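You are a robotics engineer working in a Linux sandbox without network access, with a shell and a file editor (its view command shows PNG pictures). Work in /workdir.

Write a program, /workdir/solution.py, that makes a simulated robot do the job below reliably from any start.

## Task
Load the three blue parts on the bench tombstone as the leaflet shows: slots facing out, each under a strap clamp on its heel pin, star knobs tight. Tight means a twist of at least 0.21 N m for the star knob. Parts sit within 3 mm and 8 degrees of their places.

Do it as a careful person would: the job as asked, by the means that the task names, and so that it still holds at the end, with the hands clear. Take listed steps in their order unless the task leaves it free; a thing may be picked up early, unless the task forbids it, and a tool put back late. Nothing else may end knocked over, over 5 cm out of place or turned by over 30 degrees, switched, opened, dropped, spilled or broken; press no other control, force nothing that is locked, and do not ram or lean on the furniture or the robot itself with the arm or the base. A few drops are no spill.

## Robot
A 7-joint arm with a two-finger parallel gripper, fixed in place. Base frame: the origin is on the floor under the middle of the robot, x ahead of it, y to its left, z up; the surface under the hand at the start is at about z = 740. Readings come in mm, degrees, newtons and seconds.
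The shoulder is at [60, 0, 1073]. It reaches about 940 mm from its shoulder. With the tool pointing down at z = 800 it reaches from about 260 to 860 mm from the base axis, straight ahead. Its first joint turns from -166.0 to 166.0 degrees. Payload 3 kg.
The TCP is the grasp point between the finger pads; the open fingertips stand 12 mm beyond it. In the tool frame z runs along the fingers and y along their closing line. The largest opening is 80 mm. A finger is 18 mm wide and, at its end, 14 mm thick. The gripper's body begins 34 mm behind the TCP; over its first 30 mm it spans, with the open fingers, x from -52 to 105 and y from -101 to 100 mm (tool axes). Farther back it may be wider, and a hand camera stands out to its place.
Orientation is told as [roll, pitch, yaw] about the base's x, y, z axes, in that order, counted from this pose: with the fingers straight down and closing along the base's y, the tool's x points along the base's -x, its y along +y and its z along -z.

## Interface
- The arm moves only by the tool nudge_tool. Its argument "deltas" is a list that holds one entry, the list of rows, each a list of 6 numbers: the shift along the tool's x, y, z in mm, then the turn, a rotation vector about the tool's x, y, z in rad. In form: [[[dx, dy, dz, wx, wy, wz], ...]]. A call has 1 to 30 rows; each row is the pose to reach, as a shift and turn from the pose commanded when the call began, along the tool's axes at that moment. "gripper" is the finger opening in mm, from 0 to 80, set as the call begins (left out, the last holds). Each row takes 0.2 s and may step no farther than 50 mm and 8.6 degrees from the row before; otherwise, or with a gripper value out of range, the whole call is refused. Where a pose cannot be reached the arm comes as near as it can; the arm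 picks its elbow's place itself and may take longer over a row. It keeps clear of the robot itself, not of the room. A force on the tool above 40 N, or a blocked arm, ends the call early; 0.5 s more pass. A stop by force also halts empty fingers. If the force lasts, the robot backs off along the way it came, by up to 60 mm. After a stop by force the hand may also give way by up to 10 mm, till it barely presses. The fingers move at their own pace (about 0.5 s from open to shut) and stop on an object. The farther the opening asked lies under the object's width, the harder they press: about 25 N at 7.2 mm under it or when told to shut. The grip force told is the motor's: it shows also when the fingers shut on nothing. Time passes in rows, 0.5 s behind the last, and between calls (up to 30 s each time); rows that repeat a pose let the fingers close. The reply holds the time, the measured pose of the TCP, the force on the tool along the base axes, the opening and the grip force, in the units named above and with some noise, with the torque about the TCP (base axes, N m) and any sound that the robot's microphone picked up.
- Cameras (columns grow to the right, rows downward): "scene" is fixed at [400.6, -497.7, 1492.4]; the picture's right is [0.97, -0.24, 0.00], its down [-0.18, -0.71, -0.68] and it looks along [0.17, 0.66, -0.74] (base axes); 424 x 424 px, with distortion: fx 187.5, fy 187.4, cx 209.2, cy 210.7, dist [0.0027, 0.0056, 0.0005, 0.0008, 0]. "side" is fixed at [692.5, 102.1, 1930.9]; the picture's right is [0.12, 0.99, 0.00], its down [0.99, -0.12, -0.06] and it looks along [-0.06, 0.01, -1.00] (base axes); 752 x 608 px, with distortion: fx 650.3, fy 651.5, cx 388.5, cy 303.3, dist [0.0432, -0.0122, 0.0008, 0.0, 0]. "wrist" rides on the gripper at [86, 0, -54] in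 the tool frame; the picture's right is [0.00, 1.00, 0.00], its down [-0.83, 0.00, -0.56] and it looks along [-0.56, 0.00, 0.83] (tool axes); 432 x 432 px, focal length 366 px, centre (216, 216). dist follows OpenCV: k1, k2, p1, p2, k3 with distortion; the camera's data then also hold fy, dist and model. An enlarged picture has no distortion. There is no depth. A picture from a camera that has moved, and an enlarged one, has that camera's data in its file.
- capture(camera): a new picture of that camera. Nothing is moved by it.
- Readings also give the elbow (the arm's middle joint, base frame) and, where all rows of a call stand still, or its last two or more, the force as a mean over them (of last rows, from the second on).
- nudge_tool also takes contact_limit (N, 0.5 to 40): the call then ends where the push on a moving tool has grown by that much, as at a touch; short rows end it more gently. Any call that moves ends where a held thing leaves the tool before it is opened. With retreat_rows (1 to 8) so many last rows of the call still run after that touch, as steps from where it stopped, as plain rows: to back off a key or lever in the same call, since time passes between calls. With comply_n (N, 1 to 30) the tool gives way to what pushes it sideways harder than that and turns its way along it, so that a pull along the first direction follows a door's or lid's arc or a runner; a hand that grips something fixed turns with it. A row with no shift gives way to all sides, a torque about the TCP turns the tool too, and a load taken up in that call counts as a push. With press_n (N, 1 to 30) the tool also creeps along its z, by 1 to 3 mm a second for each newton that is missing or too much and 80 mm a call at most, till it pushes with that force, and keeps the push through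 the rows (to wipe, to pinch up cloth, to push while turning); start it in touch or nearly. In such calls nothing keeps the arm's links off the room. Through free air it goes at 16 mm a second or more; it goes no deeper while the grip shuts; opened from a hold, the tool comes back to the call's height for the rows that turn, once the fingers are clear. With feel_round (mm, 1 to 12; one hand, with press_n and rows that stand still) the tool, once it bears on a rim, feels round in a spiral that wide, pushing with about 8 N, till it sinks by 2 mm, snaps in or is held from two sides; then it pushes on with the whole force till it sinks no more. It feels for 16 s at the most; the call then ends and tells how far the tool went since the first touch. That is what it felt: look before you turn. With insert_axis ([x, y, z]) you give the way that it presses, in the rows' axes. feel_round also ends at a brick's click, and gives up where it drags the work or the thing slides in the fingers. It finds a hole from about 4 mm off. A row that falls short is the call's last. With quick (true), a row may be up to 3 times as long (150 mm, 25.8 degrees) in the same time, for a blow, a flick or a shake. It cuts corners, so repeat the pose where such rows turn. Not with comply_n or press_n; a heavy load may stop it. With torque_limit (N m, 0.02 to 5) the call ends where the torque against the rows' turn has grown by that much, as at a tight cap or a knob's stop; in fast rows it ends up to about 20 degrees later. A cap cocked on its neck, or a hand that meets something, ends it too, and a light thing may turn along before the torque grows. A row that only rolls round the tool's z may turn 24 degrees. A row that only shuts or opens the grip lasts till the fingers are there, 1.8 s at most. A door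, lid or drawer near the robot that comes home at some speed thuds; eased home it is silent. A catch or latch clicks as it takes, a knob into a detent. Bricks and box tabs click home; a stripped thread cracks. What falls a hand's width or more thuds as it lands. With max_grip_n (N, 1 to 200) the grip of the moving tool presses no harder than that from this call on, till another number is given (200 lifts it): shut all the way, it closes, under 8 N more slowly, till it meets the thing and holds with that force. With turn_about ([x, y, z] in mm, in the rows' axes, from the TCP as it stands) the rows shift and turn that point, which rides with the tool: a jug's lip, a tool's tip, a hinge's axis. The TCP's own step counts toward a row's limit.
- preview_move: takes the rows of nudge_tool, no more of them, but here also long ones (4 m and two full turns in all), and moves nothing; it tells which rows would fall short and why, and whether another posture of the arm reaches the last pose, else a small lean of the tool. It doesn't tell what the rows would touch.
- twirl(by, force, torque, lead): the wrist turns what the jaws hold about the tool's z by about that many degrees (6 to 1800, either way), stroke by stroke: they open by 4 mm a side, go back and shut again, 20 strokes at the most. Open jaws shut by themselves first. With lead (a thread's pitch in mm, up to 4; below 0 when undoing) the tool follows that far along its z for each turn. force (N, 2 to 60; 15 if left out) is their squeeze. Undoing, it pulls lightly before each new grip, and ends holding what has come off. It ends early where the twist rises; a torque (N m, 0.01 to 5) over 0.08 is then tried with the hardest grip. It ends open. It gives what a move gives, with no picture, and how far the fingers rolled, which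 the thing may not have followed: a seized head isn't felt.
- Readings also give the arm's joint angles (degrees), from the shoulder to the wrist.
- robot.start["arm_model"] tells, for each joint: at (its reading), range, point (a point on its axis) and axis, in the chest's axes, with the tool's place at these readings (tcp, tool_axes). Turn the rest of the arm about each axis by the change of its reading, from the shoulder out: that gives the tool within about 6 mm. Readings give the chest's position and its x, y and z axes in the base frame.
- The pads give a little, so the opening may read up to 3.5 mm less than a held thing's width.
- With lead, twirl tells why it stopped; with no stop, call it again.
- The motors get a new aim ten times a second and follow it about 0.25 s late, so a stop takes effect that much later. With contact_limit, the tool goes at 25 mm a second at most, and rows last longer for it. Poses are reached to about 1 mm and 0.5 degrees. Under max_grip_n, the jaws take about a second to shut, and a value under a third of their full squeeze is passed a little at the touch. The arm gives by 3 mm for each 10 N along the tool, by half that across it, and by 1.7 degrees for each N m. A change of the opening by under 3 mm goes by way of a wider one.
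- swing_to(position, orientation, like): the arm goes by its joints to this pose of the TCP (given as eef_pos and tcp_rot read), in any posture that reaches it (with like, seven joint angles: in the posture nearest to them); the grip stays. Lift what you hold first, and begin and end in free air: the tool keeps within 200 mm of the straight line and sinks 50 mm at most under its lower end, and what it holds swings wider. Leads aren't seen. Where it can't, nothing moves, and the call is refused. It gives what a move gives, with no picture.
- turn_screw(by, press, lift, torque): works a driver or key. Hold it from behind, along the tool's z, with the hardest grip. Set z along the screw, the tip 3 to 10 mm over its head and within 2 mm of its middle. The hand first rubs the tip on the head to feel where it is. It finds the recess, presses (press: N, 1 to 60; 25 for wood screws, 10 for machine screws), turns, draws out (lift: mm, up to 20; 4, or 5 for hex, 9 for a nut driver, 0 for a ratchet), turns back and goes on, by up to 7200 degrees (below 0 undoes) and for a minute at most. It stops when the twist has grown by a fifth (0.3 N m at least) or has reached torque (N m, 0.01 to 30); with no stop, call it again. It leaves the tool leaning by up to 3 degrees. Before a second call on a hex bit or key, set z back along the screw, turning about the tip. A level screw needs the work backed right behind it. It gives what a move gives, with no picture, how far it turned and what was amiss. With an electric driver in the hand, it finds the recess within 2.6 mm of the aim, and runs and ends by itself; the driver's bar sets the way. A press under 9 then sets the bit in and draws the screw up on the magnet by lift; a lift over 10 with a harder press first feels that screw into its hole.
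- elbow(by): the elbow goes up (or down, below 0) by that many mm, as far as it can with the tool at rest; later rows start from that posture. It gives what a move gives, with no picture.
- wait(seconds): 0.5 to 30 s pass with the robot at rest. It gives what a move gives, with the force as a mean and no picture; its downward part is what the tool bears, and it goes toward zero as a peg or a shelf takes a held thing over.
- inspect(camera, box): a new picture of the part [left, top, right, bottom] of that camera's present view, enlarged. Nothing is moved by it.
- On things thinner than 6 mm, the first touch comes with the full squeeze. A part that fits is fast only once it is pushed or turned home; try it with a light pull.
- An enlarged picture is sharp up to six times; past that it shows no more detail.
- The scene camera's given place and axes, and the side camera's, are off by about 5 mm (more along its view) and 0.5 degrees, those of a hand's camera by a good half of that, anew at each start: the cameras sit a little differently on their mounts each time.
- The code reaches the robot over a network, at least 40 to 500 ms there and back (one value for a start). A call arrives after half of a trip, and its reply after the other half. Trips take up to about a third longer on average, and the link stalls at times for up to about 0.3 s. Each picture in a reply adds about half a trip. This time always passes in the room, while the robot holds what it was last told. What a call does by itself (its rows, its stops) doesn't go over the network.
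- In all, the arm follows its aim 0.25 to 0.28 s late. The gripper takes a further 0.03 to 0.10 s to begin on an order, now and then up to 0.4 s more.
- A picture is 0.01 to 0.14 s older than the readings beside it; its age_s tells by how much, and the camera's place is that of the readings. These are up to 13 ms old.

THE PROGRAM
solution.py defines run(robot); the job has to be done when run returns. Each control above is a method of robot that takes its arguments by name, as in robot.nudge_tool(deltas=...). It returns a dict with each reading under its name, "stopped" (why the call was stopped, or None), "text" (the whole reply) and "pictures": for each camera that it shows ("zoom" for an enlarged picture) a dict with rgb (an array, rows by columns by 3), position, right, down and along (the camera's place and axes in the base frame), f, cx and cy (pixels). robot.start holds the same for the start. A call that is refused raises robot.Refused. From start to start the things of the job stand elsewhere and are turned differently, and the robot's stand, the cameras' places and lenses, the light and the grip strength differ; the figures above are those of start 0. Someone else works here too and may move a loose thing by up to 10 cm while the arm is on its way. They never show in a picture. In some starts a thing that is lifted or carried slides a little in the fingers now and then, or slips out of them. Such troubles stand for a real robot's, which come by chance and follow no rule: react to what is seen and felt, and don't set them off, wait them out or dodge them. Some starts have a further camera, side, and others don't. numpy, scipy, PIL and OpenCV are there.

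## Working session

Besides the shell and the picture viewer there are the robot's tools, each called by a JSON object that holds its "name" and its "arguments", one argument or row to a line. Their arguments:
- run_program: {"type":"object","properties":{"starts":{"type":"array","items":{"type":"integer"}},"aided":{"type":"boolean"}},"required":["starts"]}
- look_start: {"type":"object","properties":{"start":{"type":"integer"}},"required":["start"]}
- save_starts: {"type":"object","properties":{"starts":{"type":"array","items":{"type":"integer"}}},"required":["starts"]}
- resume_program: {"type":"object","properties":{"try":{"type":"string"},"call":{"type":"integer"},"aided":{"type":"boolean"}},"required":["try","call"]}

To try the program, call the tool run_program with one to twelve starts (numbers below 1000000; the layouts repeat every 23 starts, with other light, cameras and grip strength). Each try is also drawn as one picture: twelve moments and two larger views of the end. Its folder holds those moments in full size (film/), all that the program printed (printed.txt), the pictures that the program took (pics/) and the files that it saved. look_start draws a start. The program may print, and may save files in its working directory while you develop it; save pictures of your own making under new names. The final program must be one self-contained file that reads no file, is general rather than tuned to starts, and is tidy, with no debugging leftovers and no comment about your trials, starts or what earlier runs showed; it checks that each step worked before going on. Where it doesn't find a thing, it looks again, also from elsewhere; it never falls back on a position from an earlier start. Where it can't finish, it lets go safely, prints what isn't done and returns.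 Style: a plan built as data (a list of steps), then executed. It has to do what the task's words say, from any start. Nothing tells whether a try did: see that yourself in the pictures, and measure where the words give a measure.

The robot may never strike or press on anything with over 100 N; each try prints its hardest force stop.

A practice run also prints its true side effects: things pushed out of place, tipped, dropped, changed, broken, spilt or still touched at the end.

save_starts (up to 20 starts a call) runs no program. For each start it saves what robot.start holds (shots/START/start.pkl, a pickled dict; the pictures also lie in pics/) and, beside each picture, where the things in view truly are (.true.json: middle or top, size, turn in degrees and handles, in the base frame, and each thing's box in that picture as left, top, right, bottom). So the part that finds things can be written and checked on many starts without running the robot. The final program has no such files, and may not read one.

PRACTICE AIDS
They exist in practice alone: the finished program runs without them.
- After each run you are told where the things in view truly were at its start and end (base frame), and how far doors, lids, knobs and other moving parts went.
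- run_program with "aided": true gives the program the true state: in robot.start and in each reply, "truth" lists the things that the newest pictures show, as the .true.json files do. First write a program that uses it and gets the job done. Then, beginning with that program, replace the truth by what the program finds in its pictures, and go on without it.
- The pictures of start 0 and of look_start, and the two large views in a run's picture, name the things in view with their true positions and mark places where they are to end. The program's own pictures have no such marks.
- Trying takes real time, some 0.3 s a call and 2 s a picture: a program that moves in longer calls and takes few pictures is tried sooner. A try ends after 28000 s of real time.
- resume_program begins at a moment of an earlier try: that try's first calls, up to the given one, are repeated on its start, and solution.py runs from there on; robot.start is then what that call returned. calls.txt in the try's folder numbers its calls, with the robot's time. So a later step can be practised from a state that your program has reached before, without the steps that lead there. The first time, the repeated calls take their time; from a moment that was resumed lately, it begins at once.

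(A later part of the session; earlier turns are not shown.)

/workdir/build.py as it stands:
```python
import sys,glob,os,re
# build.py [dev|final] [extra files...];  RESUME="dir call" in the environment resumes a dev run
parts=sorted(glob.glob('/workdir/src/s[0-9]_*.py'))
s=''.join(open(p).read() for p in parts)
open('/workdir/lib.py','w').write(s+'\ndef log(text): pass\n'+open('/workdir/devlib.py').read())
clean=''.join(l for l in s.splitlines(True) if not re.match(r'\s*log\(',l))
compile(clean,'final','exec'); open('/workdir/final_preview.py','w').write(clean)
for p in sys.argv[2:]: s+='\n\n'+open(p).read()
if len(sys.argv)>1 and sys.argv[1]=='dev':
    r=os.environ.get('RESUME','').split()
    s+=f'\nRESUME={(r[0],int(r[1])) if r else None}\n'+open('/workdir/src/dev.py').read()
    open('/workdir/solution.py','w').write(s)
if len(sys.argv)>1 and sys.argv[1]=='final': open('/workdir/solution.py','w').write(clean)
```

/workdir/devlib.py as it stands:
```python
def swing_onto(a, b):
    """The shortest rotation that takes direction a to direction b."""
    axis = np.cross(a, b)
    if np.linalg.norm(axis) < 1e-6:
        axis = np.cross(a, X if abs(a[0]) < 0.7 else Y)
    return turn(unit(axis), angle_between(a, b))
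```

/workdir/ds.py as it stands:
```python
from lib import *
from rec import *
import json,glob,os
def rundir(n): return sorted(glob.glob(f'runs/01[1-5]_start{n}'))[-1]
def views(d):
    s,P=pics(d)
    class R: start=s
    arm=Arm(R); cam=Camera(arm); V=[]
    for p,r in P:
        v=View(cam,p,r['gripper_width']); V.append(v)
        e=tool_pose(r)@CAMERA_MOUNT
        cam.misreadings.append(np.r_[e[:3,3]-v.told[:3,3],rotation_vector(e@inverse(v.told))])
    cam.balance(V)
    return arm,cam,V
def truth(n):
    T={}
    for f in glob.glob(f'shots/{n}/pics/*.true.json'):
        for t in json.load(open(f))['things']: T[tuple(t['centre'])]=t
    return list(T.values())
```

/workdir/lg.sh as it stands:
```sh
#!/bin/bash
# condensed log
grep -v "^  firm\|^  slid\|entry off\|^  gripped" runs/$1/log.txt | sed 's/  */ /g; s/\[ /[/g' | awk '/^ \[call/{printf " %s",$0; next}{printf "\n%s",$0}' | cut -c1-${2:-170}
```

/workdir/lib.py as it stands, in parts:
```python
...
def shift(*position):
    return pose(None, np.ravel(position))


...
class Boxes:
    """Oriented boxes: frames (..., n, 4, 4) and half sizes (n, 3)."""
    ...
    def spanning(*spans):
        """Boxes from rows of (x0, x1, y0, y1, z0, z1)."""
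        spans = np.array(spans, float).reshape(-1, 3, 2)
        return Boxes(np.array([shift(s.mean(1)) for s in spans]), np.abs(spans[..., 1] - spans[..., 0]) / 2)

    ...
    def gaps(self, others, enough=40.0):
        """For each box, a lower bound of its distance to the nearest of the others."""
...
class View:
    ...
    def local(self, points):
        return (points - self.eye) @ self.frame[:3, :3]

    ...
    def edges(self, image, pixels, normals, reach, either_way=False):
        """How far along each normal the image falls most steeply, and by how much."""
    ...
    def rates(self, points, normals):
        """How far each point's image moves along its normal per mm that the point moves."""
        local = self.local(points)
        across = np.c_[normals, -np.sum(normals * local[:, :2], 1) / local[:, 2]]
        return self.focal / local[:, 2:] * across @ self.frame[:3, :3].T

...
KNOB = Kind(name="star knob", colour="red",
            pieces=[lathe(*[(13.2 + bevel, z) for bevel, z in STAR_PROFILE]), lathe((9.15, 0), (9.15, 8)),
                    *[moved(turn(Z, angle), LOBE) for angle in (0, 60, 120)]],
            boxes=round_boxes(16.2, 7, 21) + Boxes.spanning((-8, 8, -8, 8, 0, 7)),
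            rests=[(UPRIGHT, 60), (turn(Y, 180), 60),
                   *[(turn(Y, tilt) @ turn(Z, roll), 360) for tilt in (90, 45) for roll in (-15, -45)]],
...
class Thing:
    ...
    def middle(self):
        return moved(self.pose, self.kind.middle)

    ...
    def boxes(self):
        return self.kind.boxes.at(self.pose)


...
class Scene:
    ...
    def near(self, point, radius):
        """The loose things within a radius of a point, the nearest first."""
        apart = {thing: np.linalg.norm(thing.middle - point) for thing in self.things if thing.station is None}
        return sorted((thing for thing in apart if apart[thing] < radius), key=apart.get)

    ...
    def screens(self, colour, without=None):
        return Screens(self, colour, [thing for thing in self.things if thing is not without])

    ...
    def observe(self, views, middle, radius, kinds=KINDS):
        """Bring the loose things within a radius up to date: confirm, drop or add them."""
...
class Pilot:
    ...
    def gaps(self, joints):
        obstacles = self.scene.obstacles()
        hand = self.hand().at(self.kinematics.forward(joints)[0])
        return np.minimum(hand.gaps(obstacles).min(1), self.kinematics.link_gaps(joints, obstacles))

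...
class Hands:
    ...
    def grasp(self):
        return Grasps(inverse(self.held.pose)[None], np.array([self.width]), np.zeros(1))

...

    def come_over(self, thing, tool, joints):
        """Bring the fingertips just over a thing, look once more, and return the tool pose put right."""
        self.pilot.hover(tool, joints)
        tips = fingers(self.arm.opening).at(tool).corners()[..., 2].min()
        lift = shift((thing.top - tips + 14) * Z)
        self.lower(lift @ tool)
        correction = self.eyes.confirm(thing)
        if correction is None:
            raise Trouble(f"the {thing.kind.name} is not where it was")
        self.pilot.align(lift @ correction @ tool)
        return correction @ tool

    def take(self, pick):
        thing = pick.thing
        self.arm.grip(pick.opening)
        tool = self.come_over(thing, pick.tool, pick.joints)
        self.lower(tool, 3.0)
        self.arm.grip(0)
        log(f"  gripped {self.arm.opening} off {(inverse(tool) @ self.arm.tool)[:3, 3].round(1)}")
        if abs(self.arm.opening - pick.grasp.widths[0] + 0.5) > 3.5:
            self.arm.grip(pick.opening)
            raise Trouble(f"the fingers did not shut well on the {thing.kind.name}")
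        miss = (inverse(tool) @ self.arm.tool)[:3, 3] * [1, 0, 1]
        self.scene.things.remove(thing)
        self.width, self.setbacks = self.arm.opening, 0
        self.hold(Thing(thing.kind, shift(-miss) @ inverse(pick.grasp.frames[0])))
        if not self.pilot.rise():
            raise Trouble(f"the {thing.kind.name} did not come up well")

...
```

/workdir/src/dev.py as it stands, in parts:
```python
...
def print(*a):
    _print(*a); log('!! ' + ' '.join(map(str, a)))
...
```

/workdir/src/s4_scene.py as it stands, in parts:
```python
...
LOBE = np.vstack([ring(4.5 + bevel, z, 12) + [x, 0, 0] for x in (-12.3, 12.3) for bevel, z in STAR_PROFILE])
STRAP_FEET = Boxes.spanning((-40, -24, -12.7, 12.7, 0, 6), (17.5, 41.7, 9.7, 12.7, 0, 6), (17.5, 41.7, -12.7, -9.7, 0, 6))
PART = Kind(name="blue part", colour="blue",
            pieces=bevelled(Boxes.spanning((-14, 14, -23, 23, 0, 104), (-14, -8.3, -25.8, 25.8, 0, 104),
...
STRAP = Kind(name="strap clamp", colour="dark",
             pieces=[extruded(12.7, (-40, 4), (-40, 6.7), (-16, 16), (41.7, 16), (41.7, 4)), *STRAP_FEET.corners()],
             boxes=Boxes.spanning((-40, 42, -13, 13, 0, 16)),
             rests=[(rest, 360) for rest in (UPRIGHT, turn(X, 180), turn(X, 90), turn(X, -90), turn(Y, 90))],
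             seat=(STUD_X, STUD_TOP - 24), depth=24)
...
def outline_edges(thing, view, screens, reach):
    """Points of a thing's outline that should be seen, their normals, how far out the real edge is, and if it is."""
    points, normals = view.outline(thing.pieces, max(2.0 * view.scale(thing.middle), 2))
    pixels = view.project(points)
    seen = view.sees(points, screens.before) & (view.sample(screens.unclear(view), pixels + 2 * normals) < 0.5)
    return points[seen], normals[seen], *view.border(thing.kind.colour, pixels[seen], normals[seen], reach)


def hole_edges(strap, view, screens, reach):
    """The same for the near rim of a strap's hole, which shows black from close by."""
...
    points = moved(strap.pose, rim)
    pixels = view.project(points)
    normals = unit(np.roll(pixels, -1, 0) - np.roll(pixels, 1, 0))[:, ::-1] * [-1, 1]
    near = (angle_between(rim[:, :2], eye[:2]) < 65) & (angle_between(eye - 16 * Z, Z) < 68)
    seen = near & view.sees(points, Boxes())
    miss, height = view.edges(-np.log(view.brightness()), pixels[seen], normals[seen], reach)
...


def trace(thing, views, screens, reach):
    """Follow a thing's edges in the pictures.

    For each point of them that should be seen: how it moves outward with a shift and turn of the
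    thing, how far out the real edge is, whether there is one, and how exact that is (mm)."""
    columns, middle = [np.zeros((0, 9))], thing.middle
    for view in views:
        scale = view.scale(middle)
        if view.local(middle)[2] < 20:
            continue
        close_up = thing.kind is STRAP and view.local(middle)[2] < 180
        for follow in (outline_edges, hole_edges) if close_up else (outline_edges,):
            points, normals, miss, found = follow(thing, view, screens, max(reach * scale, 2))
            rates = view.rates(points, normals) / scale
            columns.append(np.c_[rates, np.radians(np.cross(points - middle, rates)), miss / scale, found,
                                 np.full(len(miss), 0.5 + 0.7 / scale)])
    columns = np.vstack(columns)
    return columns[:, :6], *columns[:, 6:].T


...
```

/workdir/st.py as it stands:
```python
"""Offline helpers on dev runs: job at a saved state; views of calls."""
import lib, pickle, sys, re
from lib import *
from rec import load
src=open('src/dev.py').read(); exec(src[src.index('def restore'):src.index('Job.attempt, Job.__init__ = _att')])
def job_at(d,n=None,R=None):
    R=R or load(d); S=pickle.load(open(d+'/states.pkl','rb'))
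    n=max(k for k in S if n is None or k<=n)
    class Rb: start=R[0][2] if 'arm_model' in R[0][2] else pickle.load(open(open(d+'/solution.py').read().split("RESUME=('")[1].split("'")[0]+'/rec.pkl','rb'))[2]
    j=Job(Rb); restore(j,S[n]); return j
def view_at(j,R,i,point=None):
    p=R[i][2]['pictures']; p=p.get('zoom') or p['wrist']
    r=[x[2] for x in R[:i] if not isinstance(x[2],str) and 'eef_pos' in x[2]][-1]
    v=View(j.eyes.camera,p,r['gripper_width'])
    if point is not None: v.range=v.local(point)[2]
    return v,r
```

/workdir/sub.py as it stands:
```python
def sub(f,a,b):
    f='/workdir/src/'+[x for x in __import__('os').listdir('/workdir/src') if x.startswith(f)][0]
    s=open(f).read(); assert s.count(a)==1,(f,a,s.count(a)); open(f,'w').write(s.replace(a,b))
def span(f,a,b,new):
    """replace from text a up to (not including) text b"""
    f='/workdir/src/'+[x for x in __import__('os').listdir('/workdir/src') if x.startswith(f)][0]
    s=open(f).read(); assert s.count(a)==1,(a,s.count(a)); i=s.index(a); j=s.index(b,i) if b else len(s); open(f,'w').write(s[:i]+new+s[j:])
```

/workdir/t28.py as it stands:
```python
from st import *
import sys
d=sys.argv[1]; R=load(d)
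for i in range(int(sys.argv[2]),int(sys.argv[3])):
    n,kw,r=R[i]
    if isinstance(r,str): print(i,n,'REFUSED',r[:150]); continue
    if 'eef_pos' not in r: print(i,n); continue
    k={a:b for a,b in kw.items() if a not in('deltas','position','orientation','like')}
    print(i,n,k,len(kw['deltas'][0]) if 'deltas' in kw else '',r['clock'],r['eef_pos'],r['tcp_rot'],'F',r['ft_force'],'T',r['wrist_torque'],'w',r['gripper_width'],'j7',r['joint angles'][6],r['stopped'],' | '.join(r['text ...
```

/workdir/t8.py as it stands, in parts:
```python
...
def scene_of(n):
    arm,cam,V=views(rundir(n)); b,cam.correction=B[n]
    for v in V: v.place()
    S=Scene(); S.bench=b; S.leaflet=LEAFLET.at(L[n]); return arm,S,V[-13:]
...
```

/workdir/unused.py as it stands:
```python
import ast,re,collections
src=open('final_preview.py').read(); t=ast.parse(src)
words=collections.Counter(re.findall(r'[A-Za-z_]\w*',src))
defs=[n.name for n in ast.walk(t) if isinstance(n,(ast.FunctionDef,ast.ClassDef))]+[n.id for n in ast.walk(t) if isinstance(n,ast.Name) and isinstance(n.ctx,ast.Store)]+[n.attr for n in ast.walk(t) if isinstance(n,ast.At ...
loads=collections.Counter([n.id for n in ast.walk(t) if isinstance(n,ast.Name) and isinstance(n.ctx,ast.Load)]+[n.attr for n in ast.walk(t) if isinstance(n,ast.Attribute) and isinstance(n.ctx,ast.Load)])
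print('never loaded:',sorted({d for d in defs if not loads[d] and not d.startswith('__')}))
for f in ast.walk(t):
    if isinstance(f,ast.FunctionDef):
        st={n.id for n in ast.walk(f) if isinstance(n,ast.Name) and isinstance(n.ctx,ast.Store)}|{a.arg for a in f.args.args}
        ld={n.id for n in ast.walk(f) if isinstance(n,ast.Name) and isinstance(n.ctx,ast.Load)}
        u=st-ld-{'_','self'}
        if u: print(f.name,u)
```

```bash
cd /workdir; ./lg.sh 028_start64 170 | head -40; python3 t28.py runs/028_start64 9 30 | cut -c1-220
```

```text
inspect strap clamp (643 s)  [call 0]
 blue part 0.0 0.80 [-0.1 0. -2. ] -0.0
 blue part 90.0 0.80 [0.2 0.5 -2.1] 0.1
 blue part -90.0 0.78 [-0.2 -0.3 -1.6] -0.0
 strap clamp 0.0 0.86 [1.6 0.4 18.4] -2.1
 strap clamp 90.0 0.74 [0.6 1.1 -1.3] -0.0
 strap clamp -90.0 0.79 [-0.4 -0.8 -0.6] -0.3
!! inspect strap clamp: something is not in its place
load strap clamp at the middle station (663 s)  [call 9]
load strap clamp at the middle station (666 s)  [call 11]
 strap clamp at [621.5 62.5 926.9] cost 0.4 lean 20 grasp [2. 0. 8.]
 confirm 0.98 [0.8 -0.5 0. ] -0.4
!! load strap clamp at the middle station: something is in the way
load strap clamp at the middle station (685 s)  [call 21]
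load strap clamp at the middle station (688 s)  [call 23]
!! load strap clamp at the middle station: the strap clamp is gone from its place
load strap clamp at the middle station (695 s)  [call 27]
survey knob [456 -83 751] 0 | knob [560 -347 751] 0 | knob [636 -404 751] 0
survey knob [456 -83 751] 0 | knob [560 -347 751] 0 | knob [636 -404 751] 0 | lamp [615 73 911] 88
load strap clamp at the middle station (754 s)  [call 62]
 dragging strap clamp by [25. 4. 0.]
 confirm 0.78 [-0.7 1.1 0. ] 0.7
load strap clamp at the middle station (791 s)  [call 76]
 strap clamp at [634.1 73.6 907.4] cost 37.6 lean 3 grasp [29. -3.9 8. ]
 confirm 0.69 [0.3 0.8 0. ] -0.1
 staging at [380. -388. 753.]
load strap clamp at the middle station (843 s)  [call 99]
 strap clamp at [381.6 -381.9 752.7] cost 8.3 lean 30 grasp [-0. -3.5 8. ]
 confirm 0.77 [0.6 -0.1 0. ] -0.1
 staging at [377. -373. 782.]
load strap clamp at the middle station (898 s)  [call 123]
 strap clamp at [379.9 -373.8 780.8] cost 2.3 lean 60 grasp [2. 0. 8.]
 confirm 0.86 [0. 0.1 0. ] -0.9
 in hand: not in sight
 left -0.4 early 0.0 off [-0.3 0.6 -0.4] force [0.6, 0.2, 2.4]
inspect strap clamp (946 s)  [call 146]
 blue part 0.0 0.79 [-0.4 0.1 -1.6] 0.2
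 blue part 90.0 0.81 [0.1 0.3 -1.5] 0.2
 blue part -90.0 0.77 [-0.3 0.1 -1.2] 0.1
9 inspect
10 nudge_tool {} 2 665.4 [723.6, 60.4, 1149.3] [-0.2, 4.2, -180.0] F [0.2, 0.1, -0.8] T [0.0, 0.05, -0.02] w 33.9 j7 -174.2 None chest axes: [[1.0, 0.0, 0.0], [0.0, 1.0, 0.0], [0.0, 0.0, 1.0]]
11 nudge_tool {} 1 666.4 [723.6, 60.4, 1149.3] [-0.2, 4.2, -180.0] F [0.1, 0.2, 0.2] T [0.02, 0.0, 0.02] w 33.9 j7 -174.2 None chest axes: [[1.0, 0.0, 0.0], [0.0, 1.0, 0.0], [0.0, 0.0, 1.0]]
12 swing_to {}  667.6 [705.3, 62.2, 1153.2] [-0.2, 4.2, -180.0] F [-0.6, -0.4, 0.0] T [0.02, -0.01, 0.03] w 33.9 j7 -173.9 None 
13 inspect
14 swing_to {}  671.1 [600.0, -64.0, 1130.7] [-0.2, -7.8, 80.1] F [-0.5, -0.3, -0.4] T [-0.02, 0.04, 0.0] w 33.9 j7 -92.0 None 
15 inspect
16 nudge_tool {'gripper': 36.0} 3 674.4 [599.9, -64.0, 1130.7] [-0.2, -7.8, 80.0] F [-0.7, 0.2, -0.1] T [0.02, -0.01, 0.0] w 36.0 j7 -92.0 None chest axes: [[1.0, 0.0, 0.0], [0.0, 1.0, 0.0], [0.0, 0.0, 1.0]]
17 swing_to {}  677.9 [622.8, 63.0, 986.6] [-15.3, 13.2, 2.5] F [1.2, 0.3, -0.4] T [-0.04, 0.07, -0.03] w 36.0 j7 12.2 None 
18 nudge_tool {'contact_limit': 5.0} 1 678.9 [622.8, 62.7, 984.1] [-15.4, 13.0, 2.4] F [-0.5, 0.2, 0.7] T [-0.01, -0.02, -0.01] w 36.0 j7 12.5 None 
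19 inspect
20 swing_to {}  680.5 [623.4, 62.5, 983.6] [-15.4, 13.0, 1.9] F [-0.1, 0.1, -1.2] T [0.04, -0.03, -0.02] w 36.0 j7 12.9 None 
21 nudge_tool {'contact_limit': 5.0} 20 684.9 [624.2, 62.7, 941.3] [-15.3, 12.9, 1.9] F [0.8, 1.1, 0.2] T [0.04, 0.01, -0.02] w 36.1 j7 13.9 stopped in row 17: the force on the tool changed by as much as was asked; the c
22 nudge_tool {} 2 686.1 [624.2, 62.6, 941.3] [-15.3, 12.9, 1.9] F [0.9, 0.9, 1.3] T [0.05, 0.0, -0.03] w 36.1 j7 13.9 None chest axes: [[1.0, 0.0, 0.0], [0.0, 1.0, 0.0], [0.0, 0.0, 1.0]]
23 nudge_tool {} 3 687.6 [624.0, 63.0, 981.5] [-15.4, 13.0, 1.9] F [-0.5, 0.3, -0.9] T [0.03, -0.02, -0.03] w 35.8 j7 12.9 None 
24 swing_to {}  690.3 [580.1, 134.8, 1152.3] [0.0, 4.2, -60.1] F [0.3, -0.1, -0.8] T [-0.02, 0.02, -0.01] w 35.8 j7 72.2 None 
25 inspect
26 swing_to {}  694.6 [522.9, -19.6, 1130.1] [-0.1, -8.0, 40.0] F [0.4, 0.3, 0.9] T [0.02, 0.01, -0.02] w 35.8 j7 -46.5 None 
27 inspect
28 nudge_tool {} 2 698.1 [523.1, -19.4, 1130.0] [-0.1, -7.9, 39.9] F [0.2, -0.1, -0.5] T [-0.02, 0.0, 0.01] w 35.8 j7 -46.4 None chest axes: [[1.0, 0.0, 0.0], [0.0, 1.0, 0.0], [0.0, 0.0, 1.0]]
29 nudge_tool {} 1 699.2 [523.1, -19.4, 1130.0] [-0.1, -7.9, 39.9] F [-0.3, -0.6, 0.7] T [0.01, 0.0, 0.03] w 35.8 j7 -46.4 None chest axes: [[1.0, 0.0, 0.0], [0.0, 1.0, 0.0], [0.0, 0.0, 1.0]]
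```

```bash
cd /workdir && export OMP_NUM_THREADS=1 OPENBLAS_NUM_THREADS=1 && python3 - <<'E'
from sub import *
sub('s8','def come_over(self, thing, tool, joints):','def come_over(self, thing, tool, joints, up=Z):')
sub('s8','lift = shift((thing.top - tips + 14) * Z)','lift = shift((thing.top - tips + 14) * up / up[2])')
sub('s8','''        tool = self.come_over(thing, pick.tool, pick.joints)
''','''        closing = (pick.pose @ pick.grasp.frames[0])[:3, 1]
        tool = self.come_over(thing, pick.tool, pick.joints, up=Z - closing[2] * closing)
''')
E
python3 build.py; python3 unused.py; awk 'length>120 && !/log\(/{print FILENAME": "FNR}' src/s*.py; cat t8.py | head -30; cat t12.py | head -30
```

```text
never loaded: ['_', 'run', 'withdraw']
hole_edges {'screens'}
src/s4_scene.py: 36
from ds import *
import time,sys,lib
B=pickle.load(open('benches.pkl','rb')); L=pickle.load(open('leaflets.pkl','rb'))
def scene_of(n):
    arm,cam,V=views(rundir(n)); b,cam.correction=B[n]
    for v in V: v.place()
    S=Scene(); S.bench=b; S.leaflet=LEAFLET.at(L[n]); return arm,S,V[-13:]
if __name__=='__main__':
  for n in map(int,sys.argv[1:]):
    arm,S,V=scene_of(n)
    t=time.time(); S.observe(V,S.bench[:3,3],2000); t=time.time()-t
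    T=truth(n); o=[]; used=set()
    for th in S.things:
        c=[x for x in T if x['name']==th.kind.name]; x=min(c,key=lambda x:np.linalg.norm(th.middle-x['centre']))
        d=th.middle-x['centre']; sc=S.screens(th.kind.colour,th); q=fit(th,S.witnesses(th.middle,V,sc),sc,(1.5,),ON_ITS_SUPPORT)[1]
        tilt=angle_between(th.pose[:3,2],Z)
        dy=(heading(th.pose[:3,0])-x['yaw']-90+180)%360-180 if th.kind in(PART,STRAP) and x['tilt']==0 else 0
        used.add(id(x))
        ev=slot_evidence(th,V,sc) if th.kind is PART else 9
        if np.linalg.norm(d)>2.2 or abs(dy)>3 or abs(tilt-x['tilt'])>3 or q<0.6: o.append(f"{th.kind.name[-5:]} d={d.round(1)} dy={dy:.0f} tilt={tilt:.0f}/{x['tilt']} q={q:.2f} ev={ev:.2f}")
    print(n,len(S.things),'missing',[(x['name'],x['centre']) for x in T if id(x) not in used],f'{t:.0f}s'); 
    for l in o: print('    ',l)
    pickle.dump([(th.kind.name,th.pose) for th in S.things],open(f'v/things{n}.pkl','wb'))
from t9 import *
def full_scene(n):
    arm,S,V=scene_of(n); S.things=true_things(n)
    K={k.name:k for k in KINDS}
    S.things=[t for t in S.things]
    for name,T in pickle.load(open(f'v/things{n}.pkl','rb')):
        th=Thing(K[name],T)
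        if all(np.linalg.norm(th.middle-o.middle)>12 for o in S.things):
            if th.kind is PART and slot_evidence(th,V,S.screens('blue',th))<0: th.pose=th.pose@turn(Z,180)
            S.things.append(th)
    return arm,S
if __name__=='__main__':
  for n in map(int,sys.argv[1:]):
    arm,S=full_scene(n); P=Planner(arm.kinematics,S); t=time.time(); o=[]
    for kind in KINDS:
        for st in (0,90,-90):
            for att in range(4):
                picks=[p for p in (P.best_pick(th,st) for th in S.loose(kind)) if p]
                if not picks:
                    th=S.loose(kind)[0]; o.append(f'!!{kind.name[-5:]} {moved(inverse(S.bench),th.middle).round()} r={np.linalg.norm(th.middle[:2]-[60,0]):.0f}'); S.things.remove(th); S.things.append(Thing(kind,S.place_for(kind,st),st)); break
                p=min(picks,key=lambda p:p.cost); S.things.remove(p.thing)
                T,q,final=P.best_place(kind,st,p.grasp)
                l=lambda T:round(float(angle_between(T[:3,2],-Z)))
                sk=np.linalg.norm(rotation_vector(inverse(p.pose@p.grasp.frames[0])@p.tool))
                if p.cost>2.5 or not final: o.append(f"{kind.name[-5:]}{'' if final else '>stage'} c={p.cost:.1f} lean {l(p.tool)}>{l(T@p.grasp.frames[0])}"+(f' skew{sk:.0f}' if sk>1 else '')+(f' tilt{angle_between(p.thing.pose[:3,2],Z):.0f}>{angle_between(T[:3,2],Z):.0f}'))
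                if not final and kind is PIN and 5<abs(angle_between(T[:3,2],Z)-90)<40: T=kind.resting(swing_onto(T[:3,2],T[:3,2]*[1,1,0])@pose(T[:3,:3]),moved(T,kind.middle)*[1,1,0]+740*Z)
                S.things.append(Thing(kind,T,st if final else None))
                if final: break
    print(n,f'{time.time()-t:.0f}s',' | '.join(o),flush=True)
```

```bash
cd /workdir && export OMP_NUM_THREADS=1 OPENBLAS_NUM_THREADS=1 && python3 - <<'E'
from sub import *
sub('s4','''STRAP_FEET = Boxes.spanning((-40, -24, -12.7, 12.7, 0, 6), (17.5, 41.7, 9.7, 12.7, 0, 6), (17.5, 41.7, -12.7, -9.7, 0, 6))
''','''STRAP_FEET = Boxes.spanning((-40, -24, -12.7, 12.7, 0, 6), *[(17.5, 41.7, y, y + 3, 0, 6) for y in (-12.7, 9.7)])
''')
sub('s4','def hole_edges(strap, view, screens, reach):','def hole_edges(strap, view, reach):')
span('s4','''        close_up = thing.kind is STRAP''','''            rates = view.rates(points, normals) / scale
            columns''','''        edges = [outline_edges(thing, view, screens, max(reach * scale, 2))]
        if thing.kind is STRAP and view.local(middle)[2] < 180:
            edges.append(hole_edges(thing, view, reach * scale))
        for points, normals, miss, found in edges:
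''')
E
python3 build.py; python3 unused.py; sed -n '/^def hole_edges/,/^def fit/p' src/s4_scene.py; time python3 t8.py $(seq 0 22) 2>&1 | cut -c1-150
```

```text
never loaded: ['_', 'run', 'withdraw']
def hole_edges(strap, view, reach):
    """The same for the near rim of a strap's hole, which shows black from close by."""
    eye, rim = moved(inverse(strap.pose), view.eye), ring(5.35, 16, 40)
    points = moved(strap.pose, rim)
    pixels = view.project(points)
    normals = unit(np.roll(pixels, -1, 0) - np.roll(pixels, 1, 0))[:, ::-1] * [-1, 1]
    near = (angle_between(rim[:, :2], eye[:2]) < 65) & (angle_between(eye - 16 * Z, Z) < 68)
    seen = near & view.sees(points, Boxes())
    miss, height = view.edges(-np.log(view.brightness()), pixels[seen], normals[seen], reach)
    return points[seen], normals[seen], miss, height > 0.3


def trace(thing, views, screens, reach):
    """Follow a thing's edges in the pictures.

    For each point of them that should be seen: how it moves outward with a shift and turn of the
    thing, how far out the real edge is, whether there is one, and how exact that is (mm)."""
    columns, middle = [np.zeros((0, 9))], thing.middle
    for view in views:
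        scale = view.scale(middle)
        if view.local(middle)[2] < 20:
            continue
        edges = [outline_edges(thing, view, screens, max(reach * scale, 2))]
        if thing.kind is STRAP and view.local(middle)[2] < 180:
            edges.append(hole_edges(thing, view, reach * scale))
        for points, normals, miss, found in edges:
            rates = view.rates(points, normals) / scale
            columns.append(np.c_[rates, np.radians(np.cross(points - middle, rates)), miss / scale, found,
                                 np.full(len(miss), 0.5 + 0.7 / scale)])
    columns = np.vstack(columns)
    return columns[:, :6], *columns[:, 6:].T


def fit(thing, views, screens, reaches, give, axes=np.eye(3)):
Still running in the background as job /tmp/bash_jobs.1000/4a4e1657040a (pid 7804).
```

```bash
J=/tmp/bash_jobs.1000/4a4e1657040a; tail -n +32 $J/stdout; cat $J/stderr
```

```text
    return columns[:, :6], *columns[:, 6:].T


def fit(thing, views, screens, reaches, give, axes=np.eye(3)):
0 12 missing [] 24s
1 12 missing [] 23s
2 12 missing [] 27s
3 12 missing [] 26s
4 12 missing [] 25s
5 11 missing [('star knob', [407.0, -170.0, 750.0])] 21s
6 12 missing [] 20s
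7 12 missing [] 25s
8 12 missing [] 26s
9 12 missing [] 22s
10 12 missing [] 28s
11 12 missing [] 23s
      knob d=[-1.5 -1.9  3.9] dy=0 tilt=45/0 q=0.75 ev=9.00
12 12 missing [] 23s
      part d=[-0.5  0.2  2.5] dy=-0 tilt=0/0 q=0.87 ev=3.53
13 12 missing [] 25s
14 12 missing [] 26s
15 12 missing [] 25s
16 12 missing [] 23s
17 12 missing [] 28s
18 12 missing [] 23s
19 12 missing [] 26s
20 12 missing [] 22s
      part d=[0.2 0.3 0. ] dy=179 tilt=0/0 q=0.87 ev=0.00
21 12 missing [] 24s
      part d=[-0.3  0.3 -0.9] dy=0 tilt=110/69 q=0.86 ev=6.31
22 12 missing [] 28s

real	9m43.345s
user	8m58.773s
sys	0m35.896s
```

```bash
cd /workdir && export OMP_NUM_THREADS=1 OPENBLAS_NUM_THREADS=1 && grep -m3 "^survey \(part\|pin\)" runs/025_start5/log.txt | sed 's/  */ /g' | cut -c1-420; cat > t51.py <<'E'
from t8 import *
arm,S,V=scene_of(5)
oi=S.identify
def ident(kind,spot,views,screens):
    th,sh=oi(kind,spot,views,screens)
    if kind is KNOB: print(spot.round(),th and th.middle.round(1),round(sh,2),th and th.boxes.gaps(screens.before+S.leaflet).min().round(1))
    return th,sh
S.identify=ident
S.observe(V,S.bench[:3,3],2000)
print([(t.kind.name,t.middle.round()) for t in S.near(np.array([407,-170,750]),90)],S.doubts[KNOB])
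E
python3 t51.py
```

```text
survey part [582 300 792] 0 | part [534 122 792] 0 | part [504 333 792] 0 | pin [ 628 -245 757] 0 | pin [ 735 -275 757] 0 | pin [ 692 -138 757] 0 | lamp [ 658 -298 748] 0 | lamp [ 709 -472 748] 0 | lamp [790 -75 748] 0 | knob [ 772 -164 751] 0 | knob [ 628 -426 751] 0 | knob [ 407 -170 751] 0
survey part [582 300 792] 0 | part [534 122 792] 0 | pin [ 628 -244 757] 0 | pin [ 735 -275 757] 0 | pin [ 692 -138 757] 0 | lamp [ 658 -298 748] 0 | lamp [ 709 -472 748] 0 | lamp [790 -75 748] 0 | knob [ 771 -164 751] 0 | knob [ 628 -426 751] 0 | knob [ 407 -170 751] 0
survey part [582 300 792] 0 | part [534 122 792] 0 | pin [ 628 -244 757] 0 | pin [ 735 -275 757] 0 | pin [ 692 -138 757] 0 | lamp [ 658 -298 748] 0 | lamp [ 709 -472 748] 0 | lamp [790 -75 748] 0 | knob [ 772 -164 751] 0 | knob [ 628 -426 751] 0 | knob [ 407 -170 751] 0 | part [635 60 850] 0
[ 769. -169.  740.] [ 771.7 -163.6  750.5] 0.94 5.7
[ 633. -421.  740.] [ 627.5 -425.6  750.5] 0.97 40.0
[ 417. -169.  740.] None 0.0 None
[ 397. -169.  740.] None 0.0 None
[] [array([ 416.5295675 , -168.99693802,  740.        ]), array([ 396.52957571, -169.01505308,  740.        ])]
```

```bash
cd /workdir && python3 build.py dev && rm -rf src_029 && cp -r src src_029; grep -n "^RESUME" solution.py
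```

```text
1993:RESUME=None
```

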